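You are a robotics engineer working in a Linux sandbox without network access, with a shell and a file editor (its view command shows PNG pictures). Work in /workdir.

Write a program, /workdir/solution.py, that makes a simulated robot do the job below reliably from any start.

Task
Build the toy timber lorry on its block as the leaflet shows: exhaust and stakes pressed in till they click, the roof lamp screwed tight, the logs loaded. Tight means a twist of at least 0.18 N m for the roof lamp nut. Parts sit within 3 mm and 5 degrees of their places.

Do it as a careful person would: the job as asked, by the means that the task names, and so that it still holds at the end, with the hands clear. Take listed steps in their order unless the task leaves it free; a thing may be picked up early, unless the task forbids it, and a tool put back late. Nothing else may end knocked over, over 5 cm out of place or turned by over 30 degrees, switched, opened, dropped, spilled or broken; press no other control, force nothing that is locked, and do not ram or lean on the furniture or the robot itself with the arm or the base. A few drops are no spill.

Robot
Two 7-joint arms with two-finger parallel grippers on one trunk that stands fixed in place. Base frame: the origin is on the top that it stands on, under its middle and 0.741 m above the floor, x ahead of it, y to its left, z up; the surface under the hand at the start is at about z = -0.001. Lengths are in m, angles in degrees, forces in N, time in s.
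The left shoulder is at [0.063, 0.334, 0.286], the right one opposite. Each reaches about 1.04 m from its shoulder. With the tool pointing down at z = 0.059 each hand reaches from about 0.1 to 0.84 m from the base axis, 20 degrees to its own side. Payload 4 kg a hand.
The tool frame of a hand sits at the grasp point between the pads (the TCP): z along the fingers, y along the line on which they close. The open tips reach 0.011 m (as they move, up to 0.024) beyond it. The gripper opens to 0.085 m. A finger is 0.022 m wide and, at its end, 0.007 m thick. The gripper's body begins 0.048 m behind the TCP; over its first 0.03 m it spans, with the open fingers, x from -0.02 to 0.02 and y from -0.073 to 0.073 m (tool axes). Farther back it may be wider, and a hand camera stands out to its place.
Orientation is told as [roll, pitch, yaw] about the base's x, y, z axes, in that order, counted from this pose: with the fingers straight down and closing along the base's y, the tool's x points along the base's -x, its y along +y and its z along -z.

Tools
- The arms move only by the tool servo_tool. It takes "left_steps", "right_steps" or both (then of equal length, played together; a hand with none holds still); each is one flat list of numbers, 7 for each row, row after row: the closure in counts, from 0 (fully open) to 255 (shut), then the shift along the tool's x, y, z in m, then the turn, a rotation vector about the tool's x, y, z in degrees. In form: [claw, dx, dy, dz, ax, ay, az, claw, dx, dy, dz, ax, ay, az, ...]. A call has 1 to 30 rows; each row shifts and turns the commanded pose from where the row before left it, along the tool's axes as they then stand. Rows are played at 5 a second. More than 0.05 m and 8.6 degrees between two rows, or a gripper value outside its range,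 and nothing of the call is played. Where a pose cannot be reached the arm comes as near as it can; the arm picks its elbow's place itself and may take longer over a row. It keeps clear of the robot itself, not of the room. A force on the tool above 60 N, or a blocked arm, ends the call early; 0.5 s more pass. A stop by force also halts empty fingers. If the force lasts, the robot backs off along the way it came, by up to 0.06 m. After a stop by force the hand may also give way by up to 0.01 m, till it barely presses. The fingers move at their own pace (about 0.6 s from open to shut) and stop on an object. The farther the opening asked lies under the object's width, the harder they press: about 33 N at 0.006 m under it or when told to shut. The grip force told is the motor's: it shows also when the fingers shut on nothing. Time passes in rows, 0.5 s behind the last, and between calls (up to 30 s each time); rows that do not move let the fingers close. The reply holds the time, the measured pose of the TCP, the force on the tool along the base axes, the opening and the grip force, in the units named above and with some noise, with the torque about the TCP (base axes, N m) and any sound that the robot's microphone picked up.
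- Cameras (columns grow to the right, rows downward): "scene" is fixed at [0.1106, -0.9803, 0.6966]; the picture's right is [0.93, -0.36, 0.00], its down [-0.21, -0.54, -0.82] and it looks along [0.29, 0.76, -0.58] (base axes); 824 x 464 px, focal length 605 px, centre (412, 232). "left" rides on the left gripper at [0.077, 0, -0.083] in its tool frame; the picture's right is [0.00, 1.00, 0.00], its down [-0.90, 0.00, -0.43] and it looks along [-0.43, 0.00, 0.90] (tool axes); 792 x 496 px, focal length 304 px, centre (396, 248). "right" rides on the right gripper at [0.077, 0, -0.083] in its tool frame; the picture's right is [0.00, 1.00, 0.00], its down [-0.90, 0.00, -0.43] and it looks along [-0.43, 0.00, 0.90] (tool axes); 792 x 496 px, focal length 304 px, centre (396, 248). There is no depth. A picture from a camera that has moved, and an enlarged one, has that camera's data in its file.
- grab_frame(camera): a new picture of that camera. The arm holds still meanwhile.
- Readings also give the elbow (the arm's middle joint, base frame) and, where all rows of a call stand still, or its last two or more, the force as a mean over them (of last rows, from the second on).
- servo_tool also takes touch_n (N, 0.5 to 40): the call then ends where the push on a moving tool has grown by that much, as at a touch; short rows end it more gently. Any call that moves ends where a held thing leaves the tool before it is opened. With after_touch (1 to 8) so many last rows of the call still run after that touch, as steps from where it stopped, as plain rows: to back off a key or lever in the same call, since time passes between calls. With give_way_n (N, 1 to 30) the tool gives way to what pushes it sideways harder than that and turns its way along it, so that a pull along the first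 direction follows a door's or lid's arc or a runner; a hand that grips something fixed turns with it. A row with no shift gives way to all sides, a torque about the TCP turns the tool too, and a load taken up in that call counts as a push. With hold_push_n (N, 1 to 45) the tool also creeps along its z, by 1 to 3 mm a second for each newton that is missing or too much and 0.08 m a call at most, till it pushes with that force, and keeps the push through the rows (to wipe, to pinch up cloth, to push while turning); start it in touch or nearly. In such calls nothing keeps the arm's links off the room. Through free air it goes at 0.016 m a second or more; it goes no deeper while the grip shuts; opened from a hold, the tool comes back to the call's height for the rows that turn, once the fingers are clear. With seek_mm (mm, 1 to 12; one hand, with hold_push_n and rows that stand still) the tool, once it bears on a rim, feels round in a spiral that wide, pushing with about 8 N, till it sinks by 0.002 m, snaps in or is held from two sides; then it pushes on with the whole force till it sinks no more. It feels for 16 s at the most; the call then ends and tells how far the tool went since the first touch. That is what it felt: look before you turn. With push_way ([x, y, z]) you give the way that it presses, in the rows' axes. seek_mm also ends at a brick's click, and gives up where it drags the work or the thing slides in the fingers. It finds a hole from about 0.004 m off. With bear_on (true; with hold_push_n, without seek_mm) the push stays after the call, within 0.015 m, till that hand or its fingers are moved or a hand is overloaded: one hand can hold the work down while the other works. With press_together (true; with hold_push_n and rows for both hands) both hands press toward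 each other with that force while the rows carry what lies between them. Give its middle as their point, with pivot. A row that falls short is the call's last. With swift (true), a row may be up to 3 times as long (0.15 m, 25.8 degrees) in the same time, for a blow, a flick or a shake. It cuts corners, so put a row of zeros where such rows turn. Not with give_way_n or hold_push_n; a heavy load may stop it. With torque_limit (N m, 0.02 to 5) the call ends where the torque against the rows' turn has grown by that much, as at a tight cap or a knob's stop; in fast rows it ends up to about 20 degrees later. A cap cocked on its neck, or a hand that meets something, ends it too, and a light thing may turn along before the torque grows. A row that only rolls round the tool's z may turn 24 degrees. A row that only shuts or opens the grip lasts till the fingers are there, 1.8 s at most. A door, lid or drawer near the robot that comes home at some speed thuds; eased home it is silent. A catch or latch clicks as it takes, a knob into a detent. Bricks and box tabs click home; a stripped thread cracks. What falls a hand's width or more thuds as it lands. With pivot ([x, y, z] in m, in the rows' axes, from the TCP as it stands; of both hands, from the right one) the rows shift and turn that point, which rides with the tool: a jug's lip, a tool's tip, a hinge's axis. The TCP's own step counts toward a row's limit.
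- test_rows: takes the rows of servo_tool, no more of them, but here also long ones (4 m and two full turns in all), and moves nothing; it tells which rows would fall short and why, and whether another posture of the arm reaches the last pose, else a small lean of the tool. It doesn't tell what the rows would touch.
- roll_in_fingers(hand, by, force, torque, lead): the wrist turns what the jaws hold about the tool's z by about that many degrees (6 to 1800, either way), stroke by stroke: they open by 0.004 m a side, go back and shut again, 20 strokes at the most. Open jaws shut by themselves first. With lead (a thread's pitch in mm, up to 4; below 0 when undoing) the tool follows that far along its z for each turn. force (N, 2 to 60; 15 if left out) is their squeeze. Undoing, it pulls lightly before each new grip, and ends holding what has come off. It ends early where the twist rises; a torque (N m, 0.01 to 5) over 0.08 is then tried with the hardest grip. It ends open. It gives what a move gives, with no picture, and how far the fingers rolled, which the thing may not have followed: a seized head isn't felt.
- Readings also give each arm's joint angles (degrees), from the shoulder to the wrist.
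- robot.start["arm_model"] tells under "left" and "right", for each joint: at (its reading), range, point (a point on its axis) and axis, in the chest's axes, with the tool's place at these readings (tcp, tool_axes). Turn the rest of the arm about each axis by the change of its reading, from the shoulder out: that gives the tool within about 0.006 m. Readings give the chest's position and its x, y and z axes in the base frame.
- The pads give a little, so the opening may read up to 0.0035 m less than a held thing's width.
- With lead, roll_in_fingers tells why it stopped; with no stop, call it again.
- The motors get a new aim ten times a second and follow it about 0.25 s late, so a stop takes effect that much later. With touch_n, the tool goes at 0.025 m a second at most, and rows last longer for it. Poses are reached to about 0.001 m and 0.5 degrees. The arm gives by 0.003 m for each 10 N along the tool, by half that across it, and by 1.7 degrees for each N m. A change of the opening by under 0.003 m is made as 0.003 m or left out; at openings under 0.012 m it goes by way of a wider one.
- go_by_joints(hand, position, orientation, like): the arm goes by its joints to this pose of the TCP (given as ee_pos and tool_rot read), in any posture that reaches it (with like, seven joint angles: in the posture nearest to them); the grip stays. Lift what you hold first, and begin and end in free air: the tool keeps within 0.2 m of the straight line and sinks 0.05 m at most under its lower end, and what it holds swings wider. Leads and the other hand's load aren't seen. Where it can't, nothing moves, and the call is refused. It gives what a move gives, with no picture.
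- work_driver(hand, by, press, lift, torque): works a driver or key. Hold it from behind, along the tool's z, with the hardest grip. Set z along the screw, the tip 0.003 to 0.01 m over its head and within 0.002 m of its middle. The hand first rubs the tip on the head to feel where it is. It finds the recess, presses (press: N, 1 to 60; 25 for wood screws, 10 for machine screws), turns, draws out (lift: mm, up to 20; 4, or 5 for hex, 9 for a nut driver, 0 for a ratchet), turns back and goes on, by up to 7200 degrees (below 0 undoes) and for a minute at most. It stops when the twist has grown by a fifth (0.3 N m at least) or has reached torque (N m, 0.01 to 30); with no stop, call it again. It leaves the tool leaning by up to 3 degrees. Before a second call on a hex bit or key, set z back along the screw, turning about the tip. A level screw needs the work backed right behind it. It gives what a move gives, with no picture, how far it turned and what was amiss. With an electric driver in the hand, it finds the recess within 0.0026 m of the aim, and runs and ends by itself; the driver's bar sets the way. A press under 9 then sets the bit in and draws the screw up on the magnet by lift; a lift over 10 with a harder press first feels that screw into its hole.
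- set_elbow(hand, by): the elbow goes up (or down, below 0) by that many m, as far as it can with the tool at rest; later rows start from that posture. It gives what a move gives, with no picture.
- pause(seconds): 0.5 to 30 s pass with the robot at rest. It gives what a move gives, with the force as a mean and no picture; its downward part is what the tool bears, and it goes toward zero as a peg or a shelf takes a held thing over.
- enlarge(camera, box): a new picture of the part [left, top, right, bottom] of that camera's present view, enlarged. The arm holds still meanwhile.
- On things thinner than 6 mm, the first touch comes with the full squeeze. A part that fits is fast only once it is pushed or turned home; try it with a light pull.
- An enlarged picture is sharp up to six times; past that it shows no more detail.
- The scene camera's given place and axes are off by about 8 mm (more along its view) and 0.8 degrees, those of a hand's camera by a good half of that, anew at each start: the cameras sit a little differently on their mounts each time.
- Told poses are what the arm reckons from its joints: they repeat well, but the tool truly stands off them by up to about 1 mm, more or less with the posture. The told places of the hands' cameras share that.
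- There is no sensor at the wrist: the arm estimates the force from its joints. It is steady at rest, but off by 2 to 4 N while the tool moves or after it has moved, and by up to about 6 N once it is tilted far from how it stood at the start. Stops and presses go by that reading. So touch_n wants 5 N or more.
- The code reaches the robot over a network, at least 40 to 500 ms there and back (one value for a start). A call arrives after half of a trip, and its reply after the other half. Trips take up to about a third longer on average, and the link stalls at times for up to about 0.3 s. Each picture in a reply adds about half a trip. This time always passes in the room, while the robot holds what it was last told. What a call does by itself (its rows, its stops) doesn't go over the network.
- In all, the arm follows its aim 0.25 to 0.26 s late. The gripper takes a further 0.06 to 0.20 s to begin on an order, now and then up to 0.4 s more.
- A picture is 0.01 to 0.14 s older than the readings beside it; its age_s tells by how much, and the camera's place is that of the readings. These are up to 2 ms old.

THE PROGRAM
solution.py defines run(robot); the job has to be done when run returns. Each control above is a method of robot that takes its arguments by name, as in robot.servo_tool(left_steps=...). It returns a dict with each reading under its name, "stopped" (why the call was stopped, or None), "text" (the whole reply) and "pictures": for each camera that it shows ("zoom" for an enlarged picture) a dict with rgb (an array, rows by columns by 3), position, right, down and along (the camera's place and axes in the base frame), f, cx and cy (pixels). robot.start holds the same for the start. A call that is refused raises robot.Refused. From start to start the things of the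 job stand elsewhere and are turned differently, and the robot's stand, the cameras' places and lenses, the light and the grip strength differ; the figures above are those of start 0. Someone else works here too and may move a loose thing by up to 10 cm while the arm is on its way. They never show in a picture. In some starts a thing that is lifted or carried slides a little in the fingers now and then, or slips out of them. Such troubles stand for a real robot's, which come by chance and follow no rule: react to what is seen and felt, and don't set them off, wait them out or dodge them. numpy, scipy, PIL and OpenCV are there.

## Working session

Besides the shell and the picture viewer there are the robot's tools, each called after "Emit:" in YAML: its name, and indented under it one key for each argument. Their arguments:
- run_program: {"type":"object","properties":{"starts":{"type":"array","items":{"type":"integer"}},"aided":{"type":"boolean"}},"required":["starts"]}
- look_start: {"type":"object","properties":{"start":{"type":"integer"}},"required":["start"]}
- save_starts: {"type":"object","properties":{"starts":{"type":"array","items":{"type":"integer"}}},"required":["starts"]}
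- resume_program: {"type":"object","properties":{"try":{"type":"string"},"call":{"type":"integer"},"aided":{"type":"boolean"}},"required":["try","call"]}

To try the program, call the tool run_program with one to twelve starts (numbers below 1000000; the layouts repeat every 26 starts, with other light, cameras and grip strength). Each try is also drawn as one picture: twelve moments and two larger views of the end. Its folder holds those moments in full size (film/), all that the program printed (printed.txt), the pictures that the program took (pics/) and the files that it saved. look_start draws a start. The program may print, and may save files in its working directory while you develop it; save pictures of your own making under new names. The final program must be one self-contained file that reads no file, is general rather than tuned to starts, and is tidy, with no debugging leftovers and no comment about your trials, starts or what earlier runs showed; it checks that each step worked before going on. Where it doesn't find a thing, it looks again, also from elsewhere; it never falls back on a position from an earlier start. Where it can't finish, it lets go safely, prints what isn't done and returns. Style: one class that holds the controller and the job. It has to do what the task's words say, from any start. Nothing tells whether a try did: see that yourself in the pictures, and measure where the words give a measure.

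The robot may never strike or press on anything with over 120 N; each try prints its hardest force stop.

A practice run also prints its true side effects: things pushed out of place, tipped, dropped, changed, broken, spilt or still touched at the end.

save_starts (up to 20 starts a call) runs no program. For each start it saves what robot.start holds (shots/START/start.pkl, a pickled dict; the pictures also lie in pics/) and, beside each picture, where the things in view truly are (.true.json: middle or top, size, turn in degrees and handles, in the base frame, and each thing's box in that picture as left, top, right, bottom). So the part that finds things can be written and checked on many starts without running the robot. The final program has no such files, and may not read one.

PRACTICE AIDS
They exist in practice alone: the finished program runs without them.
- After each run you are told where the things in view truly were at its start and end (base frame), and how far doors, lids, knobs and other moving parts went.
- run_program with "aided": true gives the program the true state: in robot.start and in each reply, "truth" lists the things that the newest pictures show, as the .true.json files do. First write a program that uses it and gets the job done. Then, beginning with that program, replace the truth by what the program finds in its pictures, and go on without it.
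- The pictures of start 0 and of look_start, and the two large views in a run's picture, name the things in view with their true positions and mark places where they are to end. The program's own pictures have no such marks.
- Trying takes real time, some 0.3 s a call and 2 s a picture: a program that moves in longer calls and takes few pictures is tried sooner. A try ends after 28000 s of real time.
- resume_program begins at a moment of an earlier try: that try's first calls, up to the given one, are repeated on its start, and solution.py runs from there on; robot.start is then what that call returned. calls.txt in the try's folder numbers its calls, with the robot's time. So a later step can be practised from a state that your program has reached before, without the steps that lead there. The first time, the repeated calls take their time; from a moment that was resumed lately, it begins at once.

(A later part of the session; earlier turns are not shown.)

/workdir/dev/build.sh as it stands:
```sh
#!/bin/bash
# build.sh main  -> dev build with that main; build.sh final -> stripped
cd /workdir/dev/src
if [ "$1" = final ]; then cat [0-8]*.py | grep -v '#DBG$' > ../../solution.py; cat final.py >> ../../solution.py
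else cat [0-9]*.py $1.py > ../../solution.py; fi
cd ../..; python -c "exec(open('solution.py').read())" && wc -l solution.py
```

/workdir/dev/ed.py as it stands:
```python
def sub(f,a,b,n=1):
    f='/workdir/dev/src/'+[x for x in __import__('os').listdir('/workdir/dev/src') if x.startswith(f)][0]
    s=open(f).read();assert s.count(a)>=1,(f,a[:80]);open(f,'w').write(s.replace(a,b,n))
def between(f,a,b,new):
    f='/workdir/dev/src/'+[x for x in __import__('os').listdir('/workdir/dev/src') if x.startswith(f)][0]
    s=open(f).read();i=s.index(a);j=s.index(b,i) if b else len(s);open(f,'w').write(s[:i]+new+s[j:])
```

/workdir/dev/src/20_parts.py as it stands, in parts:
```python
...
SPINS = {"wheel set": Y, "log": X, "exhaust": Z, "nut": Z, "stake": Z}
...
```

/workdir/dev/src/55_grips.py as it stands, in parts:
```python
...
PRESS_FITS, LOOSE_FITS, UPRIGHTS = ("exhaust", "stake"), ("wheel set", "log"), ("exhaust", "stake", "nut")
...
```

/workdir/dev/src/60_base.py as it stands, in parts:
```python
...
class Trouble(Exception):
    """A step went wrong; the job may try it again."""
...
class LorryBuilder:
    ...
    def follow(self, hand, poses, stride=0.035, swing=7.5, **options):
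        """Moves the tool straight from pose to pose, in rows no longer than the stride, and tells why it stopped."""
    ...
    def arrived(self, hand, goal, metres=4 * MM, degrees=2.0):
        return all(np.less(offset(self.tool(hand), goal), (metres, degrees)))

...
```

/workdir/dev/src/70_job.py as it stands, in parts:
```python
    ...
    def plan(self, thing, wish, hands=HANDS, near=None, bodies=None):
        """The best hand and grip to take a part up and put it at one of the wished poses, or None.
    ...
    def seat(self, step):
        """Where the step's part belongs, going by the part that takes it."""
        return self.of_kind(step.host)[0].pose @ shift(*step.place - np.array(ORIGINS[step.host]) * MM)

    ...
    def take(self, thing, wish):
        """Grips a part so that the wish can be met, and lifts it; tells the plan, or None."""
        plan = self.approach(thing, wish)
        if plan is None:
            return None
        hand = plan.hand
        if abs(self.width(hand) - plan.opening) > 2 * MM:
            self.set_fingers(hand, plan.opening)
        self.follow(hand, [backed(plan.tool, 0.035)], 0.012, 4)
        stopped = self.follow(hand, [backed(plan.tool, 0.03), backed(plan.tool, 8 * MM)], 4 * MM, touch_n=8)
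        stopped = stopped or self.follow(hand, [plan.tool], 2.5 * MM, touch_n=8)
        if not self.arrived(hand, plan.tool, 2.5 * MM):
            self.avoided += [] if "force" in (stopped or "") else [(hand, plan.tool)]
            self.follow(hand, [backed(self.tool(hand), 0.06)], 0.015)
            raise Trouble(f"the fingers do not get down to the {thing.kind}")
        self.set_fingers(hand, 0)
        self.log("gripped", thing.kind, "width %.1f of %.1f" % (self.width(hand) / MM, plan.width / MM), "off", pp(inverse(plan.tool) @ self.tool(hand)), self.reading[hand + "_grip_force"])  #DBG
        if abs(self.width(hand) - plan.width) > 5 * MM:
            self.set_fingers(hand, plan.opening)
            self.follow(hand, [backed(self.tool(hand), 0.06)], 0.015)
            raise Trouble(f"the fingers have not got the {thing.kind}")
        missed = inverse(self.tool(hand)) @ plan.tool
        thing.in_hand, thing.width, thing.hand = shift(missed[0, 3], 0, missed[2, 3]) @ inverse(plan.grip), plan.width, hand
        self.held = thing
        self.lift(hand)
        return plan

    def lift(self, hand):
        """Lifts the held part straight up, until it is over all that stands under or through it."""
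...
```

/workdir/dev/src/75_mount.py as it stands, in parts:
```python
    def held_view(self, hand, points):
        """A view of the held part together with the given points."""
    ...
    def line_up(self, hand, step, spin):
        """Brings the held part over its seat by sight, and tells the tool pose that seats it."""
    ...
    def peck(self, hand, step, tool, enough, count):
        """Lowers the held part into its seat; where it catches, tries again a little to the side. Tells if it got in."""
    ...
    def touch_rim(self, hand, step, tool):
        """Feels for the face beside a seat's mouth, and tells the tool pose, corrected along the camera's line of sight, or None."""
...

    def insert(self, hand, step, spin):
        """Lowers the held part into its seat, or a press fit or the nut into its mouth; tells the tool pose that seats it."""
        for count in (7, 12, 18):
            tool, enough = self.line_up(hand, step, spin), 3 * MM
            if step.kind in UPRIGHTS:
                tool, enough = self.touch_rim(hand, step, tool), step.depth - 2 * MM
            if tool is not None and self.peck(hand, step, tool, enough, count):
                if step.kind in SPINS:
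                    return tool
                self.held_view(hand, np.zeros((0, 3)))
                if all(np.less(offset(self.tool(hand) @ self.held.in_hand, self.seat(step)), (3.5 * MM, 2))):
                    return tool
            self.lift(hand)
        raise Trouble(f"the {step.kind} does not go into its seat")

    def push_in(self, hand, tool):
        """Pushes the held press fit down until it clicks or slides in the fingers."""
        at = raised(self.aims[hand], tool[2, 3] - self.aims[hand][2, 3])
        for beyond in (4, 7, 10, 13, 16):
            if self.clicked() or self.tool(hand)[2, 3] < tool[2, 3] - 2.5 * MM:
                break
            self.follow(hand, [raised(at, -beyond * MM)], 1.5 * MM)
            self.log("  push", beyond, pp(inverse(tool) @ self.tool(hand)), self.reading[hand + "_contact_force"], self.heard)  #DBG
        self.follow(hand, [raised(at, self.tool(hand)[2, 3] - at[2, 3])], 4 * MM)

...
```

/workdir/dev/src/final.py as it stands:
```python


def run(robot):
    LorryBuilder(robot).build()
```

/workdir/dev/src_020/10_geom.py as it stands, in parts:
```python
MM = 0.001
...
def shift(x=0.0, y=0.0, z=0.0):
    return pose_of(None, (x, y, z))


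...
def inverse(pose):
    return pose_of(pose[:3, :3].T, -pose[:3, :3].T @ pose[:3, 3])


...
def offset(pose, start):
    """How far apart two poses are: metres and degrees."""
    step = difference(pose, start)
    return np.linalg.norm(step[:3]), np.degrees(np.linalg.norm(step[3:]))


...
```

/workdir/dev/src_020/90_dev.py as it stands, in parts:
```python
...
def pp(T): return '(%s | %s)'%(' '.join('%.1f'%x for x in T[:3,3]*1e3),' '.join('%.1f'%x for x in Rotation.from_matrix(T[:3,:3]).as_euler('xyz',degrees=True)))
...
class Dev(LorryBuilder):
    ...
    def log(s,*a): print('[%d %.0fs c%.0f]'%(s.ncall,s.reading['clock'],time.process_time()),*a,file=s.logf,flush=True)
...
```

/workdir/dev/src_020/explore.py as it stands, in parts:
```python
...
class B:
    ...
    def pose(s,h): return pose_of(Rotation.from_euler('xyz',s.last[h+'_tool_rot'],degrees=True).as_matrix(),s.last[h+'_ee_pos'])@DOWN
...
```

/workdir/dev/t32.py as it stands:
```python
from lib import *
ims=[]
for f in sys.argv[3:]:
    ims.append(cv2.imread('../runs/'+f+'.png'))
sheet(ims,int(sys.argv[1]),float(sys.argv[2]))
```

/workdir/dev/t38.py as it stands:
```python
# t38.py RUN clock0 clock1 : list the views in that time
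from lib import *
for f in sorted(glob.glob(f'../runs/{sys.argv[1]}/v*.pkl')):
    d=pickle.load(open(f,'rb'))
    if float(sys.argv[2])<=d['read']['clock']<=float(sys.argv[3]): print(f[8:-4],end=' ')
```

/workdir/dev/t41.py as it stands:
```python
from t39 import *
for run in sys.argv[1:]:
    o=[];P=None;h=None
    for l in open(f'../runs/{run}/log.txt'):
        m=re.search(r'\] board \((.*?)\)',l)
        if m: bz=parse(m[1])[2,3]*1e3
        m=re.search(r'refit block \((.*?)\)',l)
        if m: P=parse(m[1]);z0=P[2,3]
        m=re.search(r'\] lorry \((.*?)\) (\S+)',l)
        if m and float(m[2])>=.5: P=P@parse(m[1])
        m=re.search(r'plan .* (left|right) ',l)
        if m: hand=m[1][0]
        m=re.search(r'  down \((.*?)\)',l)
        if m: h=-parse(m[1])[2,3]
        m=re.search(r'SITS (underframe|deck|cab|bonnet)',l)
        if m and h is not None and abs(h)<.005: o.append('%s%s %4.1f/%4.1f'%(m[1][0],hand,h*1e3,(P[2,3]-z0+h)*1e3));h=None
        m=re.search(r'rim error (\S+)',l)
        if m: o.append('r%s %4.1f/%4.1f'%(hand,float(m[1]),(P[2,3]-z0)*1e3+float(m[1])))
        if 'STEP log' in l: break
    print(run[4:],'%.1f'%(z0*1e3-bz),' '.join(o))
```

```bash
cd /workdir/dev; cat src/40_arm.py src/55_grips.py
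```

```text
# ---------------------------------------------------------------- the arms' geometry

DOWN = np.diag([-1.0, 1.0, -1.0, 1.0])
JOINT_LIMITS = np.array([168, 120, 170, 141, 160, 111, 169])


def tool_pose(place, yaw=0.0, pitch=0.0, roll=0.0):
    """The tool's pose from its place and the angles that the robot tells."""
    return pose_of(Rotation.from_euler("xyz", (roll, pitch, yaw), degrees=True).as_matrix(), place) @ DOWN


def aloft(tool):
    """The tool pose raised, where need be, to a height that clears the work and the leaflet."""
    return raised(tool, max(0.34 - tool[2, 3], 0))


def backed(tool, by):
    """The tool drawn back as nearly upward as it can go without sweeping the pads across what lies between them."""
    return shift(*by * unit(Z - tool[:3, 1] * tool[2, 1])) @ tool


def make_arm(model, chest):
    """The arm's joint axes, joint points and tool pose with all joints at zero."""
    axes, points = unit(np.array(model["axis"], float)), np.array(model["point"], float) + chest
    tool = pose_of(Rotation.from_matrix(np.array(model["tool_axes"]).T).as_matrix(), np.add(model["tcp"], chest))
    for i, angle in enumerate(model["at"]):
        back = shift(*points[i]) @ turn(axes[i], -angle) @ shift(*-points[i])
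        axes[i:], points[i:], tool = axes[i:] @ back[:3, :3].T, apply(back, points[i:]), back @ tool
    return SimpleNamespace(axes=axes, points=points, tool=tool)


def forward(arm, joints):
    """The tool's pose at these joint angles."""
    pose = np.eye(4)
    for axis, point, angle in zip(arm.axes, arm.points, joints):
        pose = pose @ shift(*point) @ turn(axis, angle) @ shift(*-point)
    return pose @ arm.tool


def elbow_and_wrist(arm, tool):
    """Where the raised elbow and the wrist are for a tool pose."""
    shoulder = np.r_[arm.points[0, :2], arm.points[1, 2]]
    upper, fore = np.diff(arm.points[[1, 3, 5], 2])
    wrist = apply(tool, Z * (arm.points[5, 2] - arm.tool[2, 3]))
    way, apart = unit(wrist - shoulder), np.linalg.norm(wrist - shoulder)
    along = (apart ** 2 + upper ** 2 - fore ** 2) / (2 * apart)
    return shoulder + way * along + unit(Z - way * way[2]) * np.sqrt(max(upper ** 2 - along ** 2, 0)), wrist


def posture(arm, tools):
    """Joint angles, with the elbow up, for tool poses, and the margin in degrees to the joints' ends and the robot's posts."""
    tools = np.asarray(tools)
    shoulder, elbow, wrist = arm.points[[1, 3, 5]]
    upper, fore, aside = elbow[2] - shoulder[2], wrist[2] - elbow[2], wrist[1] - arm.points[0, 1]
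    sense = np.sign(arm.axes.sum(axis=1))
    to_wrist = tools[..., :3, 3] - tools[..., :3, 2] * (arm.tool[2, 3] - wrist[2]) - (*arm.points[0, :2], shoulder[2])
    out = np.sqrt(np.maximum((to_wrist[..., :2] ** 2).sum(axis=-1) - aside ** 2, 1e-6))
    swing = np.arctan2(to_wrist[..., 1], to_wrist[..., 0]) - np.arctan2(aside, out)
    cosine = (out ** 2 + to_wrist[..., 2] ** 2 - upper ** 2 - fore ** 2) / (2 * upper * fore)
    bend = np.arccos(np.clip(cosine, -1, 1))
    lean = np.arctan2(out, to_wrist[..., 2]) - np.arctan2(fore * np.sin(bend), upper + fore * np.cos(bend))
    forearm = Rotation.from_euler("ZY", np.stack([swing, lean + bend], axis=-1).reshape(-1, 2)).as_matrix()
    rest = forearm.reshape(tools[..., :3, :3].shape).swapaxes(-1, -2) @ tools[..., :3, :3] @ arm.tool[:3, :3].T
    joints = np.degrees(np.stack([swing, lean, 0 * lean, bend, np.arctan2(rest[..., 1, 2], rest[..., 0, 2]),
                                  np.arccos(np.clip(rest[..., 2, 2], -1, 1)),
                                  np.arctan2(rest[..., 2, 1], -rest[..., 2, 0])], axis=-1)) * sense
    margin = (JOINT_LIMITS - np.abs(joints)).min(axis=-1)
    for post, radius in ((MAST, 0.1), (arm.points[0, :2] * (1, -1), 0.125)):
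        to_post, stretch = post - arm.points[0, :2], to_wrist[..., :2]
        nearest = stretch * np.clip(stretch @ to_post / (stretch ** 2).sum(axis=-1), 0, 1)[..., None]
        margin = np.minimum(margin, (np.linalg.norm(nearest - to_post, axis=-1) - radius) / (4 * MM))
    return joints, np.minimum(margin, np.minimum(np.degrees(bend) - 18, np.abs(joints[..., 5]) - 14))


def strain(joints, margin):
    """A cost for postures near the joints' ends or folded up over the shoulder."""
    return np.maximum(25 - margin, 0) / 12 + np.maximum(5 - joints[..., 1], 0) / 15


# ---------------------------------------------------------------- grips and steps

# Where a part can be pinched: the point between the pads, the closing line, the width there, how far the fingertips
# may reach beyond the point (best first) and a cost. Lengths are in mm. A makeshift only serves to lay the part anew.
MAKESHIFT = 10
PINCHES = {
    "underframe": [((5, 0, 11), Y, 40, (6, 2), 0), ((-10, 0, 11), Y, 40, (6, 2), 0.7), ((5, 0, 11), Z, 22, (6,), 2),
                   ((50, 0, 55), X, 8, (9, 4), MAKESHIFT)] + [((x, 0, 11), Y, 40, (6, 2), MAKESHIFT) for x in (-56, -98, 94)],
    "wheel set": [((0, 37.85, 15), Y, 13.3, (5.5, 3.5), 0), ((0, 37.85, 0), X, 46, (4,), 6), ((0, 0, 0), X, 8, (9, 5), MAKESHIFT)],
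    "deck": [((x, 0, 6), Y, 58, (3.5, 1.5), cost) for x, cost in ((16, 1), (21, 0.5), (27, 0), (11, 1.5), (-25, 4))]
            + [((x, 0, 6), Y, 58, (3.5, 1.5), MAKESHIFT + abs(x) / 30) for x in (-100, -60, 65, 100)],
    "exhaust": [((0, 0, 38), Y, 14, (9, 2.5), 0), ((0, 0, 38), Z, 76, (3,), MAKESHIFT)],
    "bonnet": [((0, 0, 14), Y, 43.9, (5, 1, -3), 0), ((0.5, 0, 14), X, 44.9, (5, 1, -3), 2), ((0, 0, 13.9), Z, 27.8, (5, -3), 2)],
    "cab": [((0, 0, 32), Y, 57.2, (4, -3), 0), ((0, 0, 32), X, 53.3, (4, -3), 2), ((0, 0, 27), Z, 54, (3, -4), 2)],
    "nut": [((0, 0, 7.5), Y, 30, (5, 3), 0), ((0, 0, 10), Y, 30, (3,), 1), ((0, 0, 13), Y, 30, (4,), MAKESHIFT)],
    "stake": [((0, 0, 33), Y, 12, (9, 2.5), 0), ((0, 0, 25), Z, 50, (3,), MAKESHIFT), ((0, 0, 18), Y, 12, (9, 2.5), MAKESHIFT)],
    "log": [((x, 0, 0), Y, 16.3, (5.3, 3, 1.8), cost) for x, cost in ((0, 0), (12, 1), (40, MAKESHIFT))],
}

# The leaflet's steps: the part, the part that takes it, its place on the block, and how deep it goes in (mm).
STEPS = ([("underframe", "block", (0, 0, 30), 9)] + [("wheel set", "underframe", (x, 0, 45), 14) for x in (72, -30, -82)]
         + [("deck", "underframe", (0, 0, 52), 77), ("exhaust", "deck", (9, -19, 54), 10), ("bonnet", "deck", (96, 0, 64), 9),
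            ("cab", "deck", (45.5, 0, 64), 65), ("nut", "cab", (50, 0, 118), 11)]
         + [("stake", "deck", (x, y, 54), 10) for x, y in STAKE_HOLES]
         + [("log", "deck", place, 40) for place in ((-57, -8, 72.2), (-57, 8, 72.2), (-57, 0, 86.2))])
PRESS_FITS, LOOSE_FITS, UPRIGHTS = ("exhaust", "stake"), ("wheel set", "log"), ("exhaust", "stake", "nut")
THREAD, PITCH, TWIST = 12 * MM, 1.5 * MM, 0.26
ORIGINS = {"block": (0, 0, 0), **{kind: place for kind, _, place, _ in STEPS}}
SOCKETS = {"stake": [shift(x * MM, -0.095, 2 * MM) for x in (185.5, 229.5, 273.5, 317.5)],
           "exhaust": [shift(-0.3005, 0.1215, 2 * MM)]}


@lru_cache
def grips_of(kind):
    """The tool poses, in a part's own axes, at which it can be held, with their widths and costs."""
    grips = []
    for point, closing, width, reaches, cost in PINCHES[kind]:
        ahead = -X if closing is Z else -Z
        straight = pose_of(np.c_[np.cross(closing, ahead), closing, ahead], np.array(point) * MM)
        for tilt, flip, rank, aside in grid(range(0, 360, 15), (0, 180), range(len(reaches)), (0, -8, 8)):
            if aside == 0 or tilt % 90:
                pose = straight @ turn(Y, tilt) @ turn(Z, flip) @ shift(aside * MM, 0, reaches[rank] * MM - finger_reach(width * MM))
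                grips.append((pose, width * MM, cost + 0.6 * rank + 1.5 * (aside != 0) + 0.4 * (tilt != 0)))
    return SimpleNamespace(**dict(zip(("poses", "widths", "costs"), map(np.array, zip(*grips)))))


@lru_cache
def symmetries(kind):
    """The turns that leave a part as it is."""
    spins = [turn(SPINS[kind], angle) for angle in range(0, 360, 10)] if kind in SPINS else [np.eye(4)]
    return np.array(spins + [spin @ turn(Z, 180) for spin in spins if kind in LOOSE_FITS])


@lru_cache
def skin_of(kind):
    """Points that outline a part."""
    shape = SHAPES[kind]
    return np.r_[shape.edge[evenly(len(shape.edge), 150)], shape.bulges[::4, :3]]


def unspun(kind, pose, like):
    """The same pose of a round part, spun to come as near as it can to another pose."""
    if kind not in SPINS:
        return pose
    return pose @ turn(SPINS[kind], np.degrees(rotvec(inverse(pose) @ like) @ SPINS[kind]))


def levelled(kind, pose):
    """The same pose of a round part, spun so that one of its own axes lies level."""
    if kind not in SPINS or abs(pose[2, :3] @ SPINS[kind]) > 0.999:
        return pose
    across = X if SPINS[kind] is Y else Y
    angle = np.degrees(np.arctan2(-pose[2, :3] @ across, pose[2, :3] @ np.cross(SPINS[kind], across)))
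    return pose @ turn(SPINS[kind], (angle + 90) % 180 - 90)


def squared(kind, pose):
    """The pose of a part, tipped about its heart until one of its own axes is upright."""
    pose = levelled(kind, pose)
    up = np.abs(pose[2, :3]).argmax()
    axis, heart = np.cross(pose[:3, up] * np.sign(pose[2, up]), Z), apply(pose, SHAPES[kind].heart)
    return shift(*heart) @ turn(unit(axis), np.degrees(np.arcsin(np.linalg.norm(axis)))) @ shift(*-heart) @ pose


def look_alikes(kind, pose):
    """The poses that a part's outline alone does not tell from this one."""
    quarters, over = [turn(Z, angle) for angle in (0, 90, 180, 270)], [np.eye(4), turn(Y, 180)]
    turns = {"nut": over + [turn(Y, 90), turn(Y, -90), turn(X, 90), turn(X, -90)], "stake": over, "exhaust": over,
             "block": quarters[::2], "underframe": quarters[::2], "deck": [a @ b for a in over for b in quarters[::2]],
             "bonnet": [a @ b for a in over for b in quarters], "cab": [a @ b for a in FACES for b in quarters]}
    centre = shift(0, 0, 6 * MM) if kind == "deck" else shift(*SHAPES[kind].centre)
    return [pose @ centre @ one @ inverse(centre) for one in turns.get(kind, [np.eye(4)])]


def merged(placed):
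    """One shape made of (shape, place) pairs."""
    whole = SimpleNamespace(**{name: np.concatenate([getattr(shape, name) for shape, _ in placed])
                               for name in ("half", "radial", "radius", "paint", "along")})
    whole.middle, whole.edge = (np.vstack([getattr(shape, name) + place for shape, place in placed]) for name in ("middle", "edge"))
    whole.bulges = np.vstack([shape.bulges + np.r_[place, np.zeros(11)] for shape, place in placed])
    return with_bounds(whole)
```

```bash
cd /workdir/dev; python t41.py $(cd ../runs; ls -d 024_*) 2>&1 | tail -20; python t38.py 024_start6 470 560; sed -n 85,96p ../runs/024_start6/log.txt | cut -c1-200
```

```text
start11 -0.9 ul  2.0/ 1.7 dl  1.5/ 2.3 rl -0.6/ 1.1 br -0.5/ 1.6 cr -0.9/ 1.7 rr -0.6/ 1.2 rl  0.2/ 1.6 rl  0.1/ 2.0 rl -0.8/ 1.0 rl  0.0/ 1.6
start12 -0.9 ur  1.7/ 1.6 dl  0.3/ 2.4 rl -1.1/ 1.3 br -0.7/ 1.4 cl  0.0/ 2.0 rl -0.1/ 2.4 rl -0.2/ 2.3 rl -1.1/ 1.2 rl -1.9/ 0.6 rl -0.6/ 1.2
start13 -0.3 ul  1.5/ 1.4 dl  0.7/ 2.1 rr -0.2/ 1.9 bl -1.5/ 1.3 cr -0.6/ 1.8 rr  0.6/ 2.6 rl -0.4/ 0.8 rl -2.3/ 0.1 rl -1.1/ 1.1 rl -0.8/ 1.2
start14 0.0 ul  1.7/ 1.3 dl  0.4/ 1.8 rr -0.6/ 1.3 br -0.2/ 1.6 cl -0.3/ 0.9 rr  0.9/ 2.6 rl  0.2/ 1.5 rl  0.8/ 2.1 rl -1.0/ 0.4 rr -1.0/ 0.7
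start15 -0.2 ur  1.3/ 1.3 dr  0.1/ 1.6 rl  0.5/ 1.1 br  0.5/ 1.3 cl  0.3/ 0.7 rl  0.5/ 1.4 rl -0.2/ 0.9 rl  0.5/ 1.3 rl  0.1/ 0.8 rl  1.1/ 1.9
start6 -0.6 ul  1.7/ 0.7 dl  0.1/ 1.0 rl -0.2/ 0.9 bl -0.3/ 0.6 cl  1.2/ 1.0 rl  1.5/ 1.7 rl  1.0/ 1.5 rl  0.4/ 1.0 rr -0.1/ 1.6 rr -0.6/ 1.2
024_start6/v034 024_start6/v035 024_start6/v036 024_start6/v037 024_start6/v038 024_start6/v039 [167 362s c38] lorry (1.3 0.1 1.5 | 0.2 0.1 -0.1) 0.91
[167 362s c38] host underframe (-0.2 -0.1 30.1 | 0.0 0.1 0.0)
[171 367s c38] in hand wheel set (-0.1 0.0 0.0 | 0.1 0.1 0.1) 0.94
[171 367s c38] lorry (-0.0 0.5 -0.1 | 0.0 -0.0 0.0) 0.91
[171 367s c38] host underframe (-0.6 -0.2 30.1 | 0.0 0.1 0.0)
[174 375s c38]   > servo_tool | stopped in row 20 (right hand): TOUCH
[174 375s c38]   down (0.5 -0.1 -0.4 | -0.2 -0.1 0.1) [0.4, 0.2, 3.2]
[179 380s c38] SITS wheel set (-0.1 -0.1 0.1 | 0.1 -0.0 0.0) 0.83
[179 380s c38] === STEP deck [0.    0.    0.052]
[179 380s c38] plan deck NONE
[182 387s c38] refit deck (152.2 -265.3 5.2 | 12.3 1.4 -80.2) share 0.94 rating 1.19 [(221, 0), (190, 0), (106, 0), (55, 0)] err [0.  0.1 0.5] yaw -0 tilt 12
[186 401s c39] refit deck (152.4 -266.6 5.6 | 11.9 1.5 -80.2) share 0.92 rating 1.17 [(417, 0)] err [ 0.3 -1.2  0.8] yaw -0 tilt 12
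```

```bash
cd /workdir/dev; python t32.py 2 0.8 024_start6/v034 024_start6/v035 024_start6/v036 024_start6/v037
```

```text
(no output)
```

View /workdir/dev/m.png

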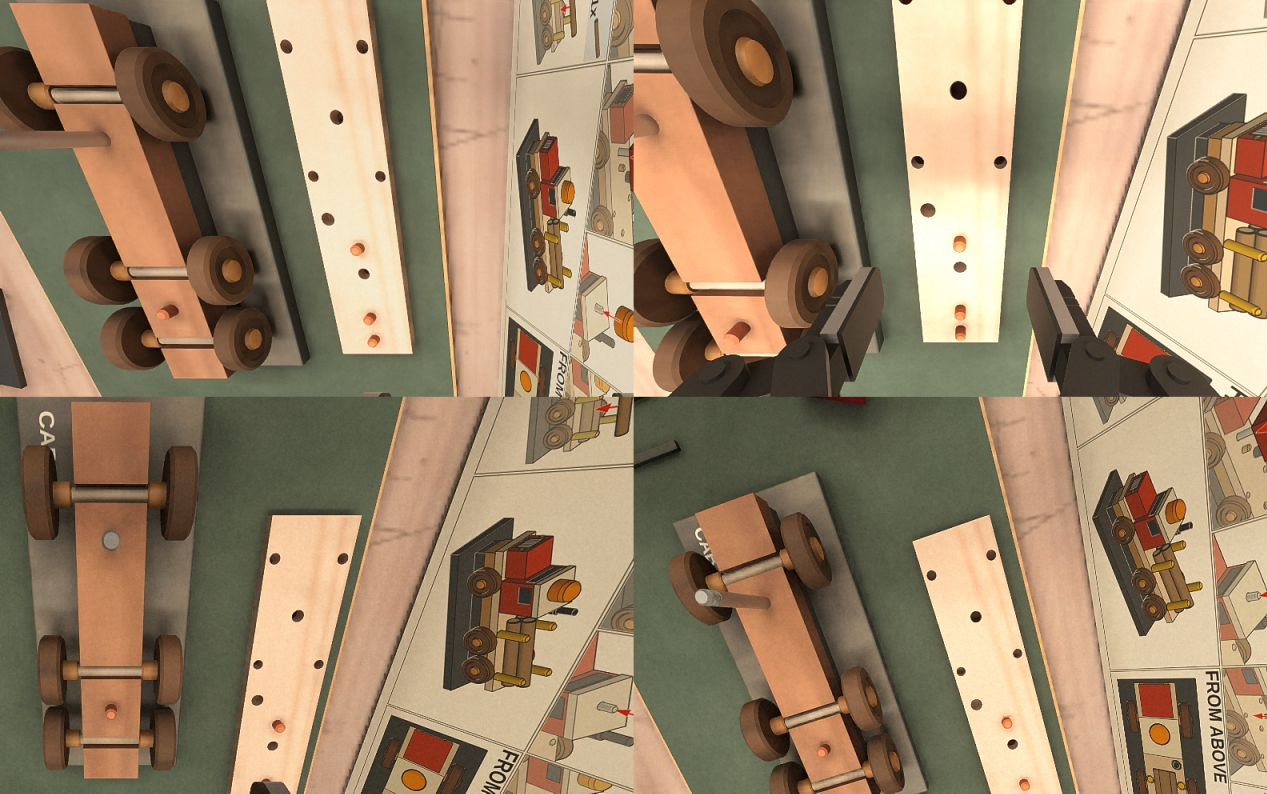

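```bash
cd /workdir/runs; for s in 11 13; do awk '/STEP log/{p=1} p' 024_start$s/log.txt | grep 'STEP\|SITS log\|down\|TROUBLE\|in hand\|gripped\|plan' | awk '/plan/{last=$0; next} /gripped/{print last} {print}' | cut -c1-190; echo; done
```

```text
[574 1279s c64] === STEP log [-0.057 -0.008  0.072]
[587 1308s c67] plan log right 1.6 grip (0.0 0.0 22.0 | 180.0 0.0 0.0) pick (480.3 -316.6 39.9 | 180.0 1.8 -62.0) put (358.4 -81.2 102.7 | -179.8 0.0 -83.7) 30
[591 1316s c67] gripped log width 15.9 of 16.3 off (0.1 0.3 0.3 | 0.1 0.0 0.1) 28.1
[597 1324s c67] in hand log (-0.6 -0.1 0.2 | -0.0 0.8 -0.1) 0.85
[601 1329s c67] in hand log (0.2 0.1 -0.6 | -0.0 -0.5 0.0) 0.89
[605 1341s c67]   down (-0.3 -0.8 -0.2 | -0.1 -0.0 -0.1) [-1.7, 0.2, 2.5]
[610 1348s c67] SITS log (0.1 -0.8 0.5 | 0.0 1.1 0.2) 0.80
[610 1348s c67] === STEP log [-0.057  0.008  0.072]
[621 1377s c73] plan log left 10.7 grip (0.0 0.0 23.2 | 180.0 0.0 0.0) pick (176.9 -349.3 29.5 | 170.0 -0.0 -84.9) put (343.0 -83.1 116.9 | -179.8 -0.0 -83.4) 30
[625 1387s c73] gripped log width 15.9 of 16.3 off (-0.0 -0.0 0.1 | -0.1 0.1 0.4) 28.9
[630 1394s c73] in hand log (0.0 0.1 0.7 | 0.0 -1.7 -0.1) 0.87
[634 1399s c73] in hand log (0.1 0.1 0.2 | -0.0 -0.6 0.3) 0.84
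[638 1411s c73]   down (1.6 -0.1 2.5 | 0.1 0.1 -0.1) [2.8, 0.6, 1.8]
[643 1417s c73] SITS log (-2.8 -0.1 0.5 | 0.0 1.2 0.3) 0.86
[649 1430s c74] SITS log (-2.0 -0.1 -0.1 | 0.0 0.0 0.3) 0.84
[649 1430s c74] === STEP log [-0.057  0.     0.086]
[660 1456s c78] plan log right 6.3 grip (6.0 0.0 -22.4 | 0.0 -15.0 0.0) pick (314.8 -417.6 38.2 | -180.0 15.0 -21.4) put (351.7 -76.7 121.8 | -180.0 15.1 96.6) 30
[664 1464s c78] gripped log width 15.9 of 16.3 off (-0.6 0.3 -0.4 | -0.1 0.2 0.0) 28.2
[669 1474s c78] in hand log (0.0 -0.1 -0.8 | 0.0 -0.3 0.0) 0.88
[673 1479s c79] in hand log (-0.1 0.0 -0.0 | -0.0 -0.2 -0.0) 0.88
[677 1492s c79]   down (2.2 -0.3 3.4 | 0.0 -0.1 0.1) [-0.6, 2.2, 3.2]
[682 1497s c79] SITS log (2.0 0.2 -0.7 | 0.0 -3.4 -0.2) 0.71
[690 1518s c80] SITS log (0.4 0.7 0.2 | -0.0 0.7 -1.4) 0.52
[690 1518s c80] SITS log (-2.0 0.7 0.2 | -0.0 -0.1 0.3) 0.78
[690 1518s c80] SITS log (1.6 0.4 0.3 | 0.0 0.0 0.3) 0.60

[1618 3144s c86] === STEP log [-0.057 -0.008  0.072]
[1627 3162s c89] plan log left 4.7 grip (-5.1 0.0 19.0 | 180.0 15.0 180.0) pick (190.0 -268.1 31.5 | 180.0 7.0 11.4) put (349.2 -148.3 100.2 | -179.9 15.1 -82.3) 30
[1631 3171s c89] gripped log width 16.1 of 16.3 off (-0.1 0.4 -0.4 | -0.1 0.0 0.1) 38.2
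[1636 3180s c89] in hand log (0.2 -0.0 1.4 | -0.0 -0.0 -0.1) 0.83
[1640 3185s c89] in hand log (0.0 -0.0 -0.2 | 0.0 -0.3 0.0) 0.85
[1644 3198s c90]   down (1.9 -0.3 3.7 | 0.3 -0.1 -0.0) [-1.1, 0.0, -0.9]
[1649 3204s c90] SITS log (-1.3 -0.0 0.4 | 0.0 0.5 0.1) 0.87
[1649 3204s c90] === STEP log [-0.057  0.008  0.072]
[1661 3238s c97] plan log right 8.3 grip (0.0 0.0 22.0 | 180.0 0.0 0.0) pick (391.9 -427.8 33.4 | 180.0 0.0 53.0) put (332.7 -145.1 115.8 | 180.0 0.2 97.7) 30
[1665 3248s c97] gripped log width 16.1 of 16.3 off (-0.4 0.3 0.5 | -0.2 0.0 0.0) 37.5
[1670 3255s c98] in hand log (0.4 -0.1 -2.4 | 0.0 0.3 0.0) 0.87
[1674 3260s c98] in hand log (0.0 0.0 -0.1 | 0.0 -0.1 -0.0) 0.86
[1678 3273s c98]   down (-0.1 0.2 3.2 | 0.3 0.2 -0.4) [0.1, 0.2, -1.3]
[1683 3278s c98] SITS log (-0.6 0.8 -1.4 | 0.0 0.5 0.3) 0.79
[1683 3278s c98] === STEP log [-0.057  0.     0.086]
[1692 3300s c102] plan log right 7.6 grip (17.7 0.0 21.2 | 180.0 15.0 0.0) pick (243.3 -445.1 35.0 | 180.0 15.2 -61.6) put (336.3 -127.9 117.0 | 179.9 15.0 97.6) 30
[1696 3308s c102] gripped log width 16.1 of 16.3 off (0.2 -0.4 -0.5 | 0.2 0.1 0.0) 38.0
[1701 3320s c102] in hand log (0.3 -0.1 -0.1 | -0.1 -0.5 -0.3) 0.86
[1705 3324s c102] in hand log (0.0 0.1 0.0 | 0.0 0.1 0.0) 0.90
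[1709 3337s c102]   down (2.2 0.0 2.8 | -0.0 -0.2 0.3) [0.4, 0.0, 1.1]
[1714 3343s c102] SITS log (1.9 0.4 2.5 | 0.0 2.0 0.1) 0.86
[1720 3357s c103] SITS log (2.4 1.0 0.9 | 0.0 0.0 0.0) 0.56
[1720 3357s c103] TROUBLE the log has not stayed at its place 
[1734 3393s c106] plan log left 1.9 grip (0.0 0.0 23.2 | 180.0 0.0 180.0) pick (340.4 -142.8 114.9 | 180.0 0.0 -81.1) put (339.4 -146.5 114.5 | 179.8 -0.0 -82.3) 30
[1738 3401s c106] gripped log width 15.6 of 16.3 off (0.5 0.2 -0.1 | 0.1 0.0 0.2) 37.9
[1743 3408s c106] in hand log (-0.2 0.1 0.7 | 0.0 1.0 0.1) 0.83
[1747 3412s c106] in hand log (0.1 -0.1 -2.4 | -0.0 2.2 -0.2) 0.72
[1751 3425s c107]   down (1.1 -0.4 -2.6 | 0.0 0.5 -0.3) [-2.5, -0.3, 0.0]
[1756 3431s c107] SITS log (-1.1 -0.5 -1.4 | -0.0 -3.6 0.8) 0.64
[1765 3458s c108] SITS log (-1.4 1.3 0.3 | -0.0 1.5 -1.6) 0.53
[1765 3458s c108] SITS log (-0.1 1.0 0.4 | -0.0 -0.2 0.5) 0.83
[1765 3458s c108] SITS log (1.1 0.7 0.8 | 0.0 0.2 0.7) 0.60
```

```bash
cd /workdir/dev; cp -r src src_024; cat > /tmp/e.py <<'EOF'
from ed import *
between('75','    def insert(self, hand, step, spin):','    def push_in(', '''    def trim(self, hand, tool, way):
        """Shifts the tool along a level line until its reading agrees with the pose."""
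        for _ in range(3):
            error = (tool - self.tool(hand))[:3, 3] @ way
            self.log("  trim %.1f" % (error / MM))  #DBG
            if abs(error) > 0.5 * MM:
                self.follow(hand, [shift(*error * way) @ self.aims[hand]], MM)

    def insert(self, hand, step, spin):
        """Lowers the held part into its seat, or a press fit or the nut into its mouth; tells the tool pose that seats it."""
        for count in (7, 12, 18):
            tool, enough = self.line_up(hand, step, spin), 4.5 * MM
            if step.kind in UPRIGHTS:
                tool, enough = self.touch_rim(hand, step, tool), step.depth - 2 * MM
            if tool is not None and self.peck(hand, step, tool, enough, count):
                if step.kind == "log":
                    self.trim(hand, tool, self.seat(step)[:3, 0])
                if step.kind in SPINS:
                    return tool
                self.held_view(hand, np.zeros((0, 3)))
                if all(np.less(offset(self.tool(hand) @ self.held.in_hand, self.seat(step)), (5 * MM, 2))):
                    return tool
            self.lift(hand)
        raise Trouble(f"the {step.kind} does not go into its seat")

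''')
sub('70','''        if not self.arrived(hand, plan.tool, 2.5 * MM):
            self.avoided +=''','''        if not stopped and not self.arrived(hand, plan.tool, 1.5 * MM, 1.5):
            self.log("  short", pp(inverse(plan.tool) @ self.tool(hand)))  #DBG
            stopped = self.follow(hand, [plan.tool], 2.5 * MM, touch_n=8)
        if not self.arrived(hand, plan.tool, 2.5 * MM):
            self.log("  short", pp(inverse(plan.tool) @ self.tool(hand)))  #DBG
            self.avoided +=''')
EOF
PYTHONPATH=. python /tmp/e.py; ./build.sh main
```

```text
2058 solution.py
```

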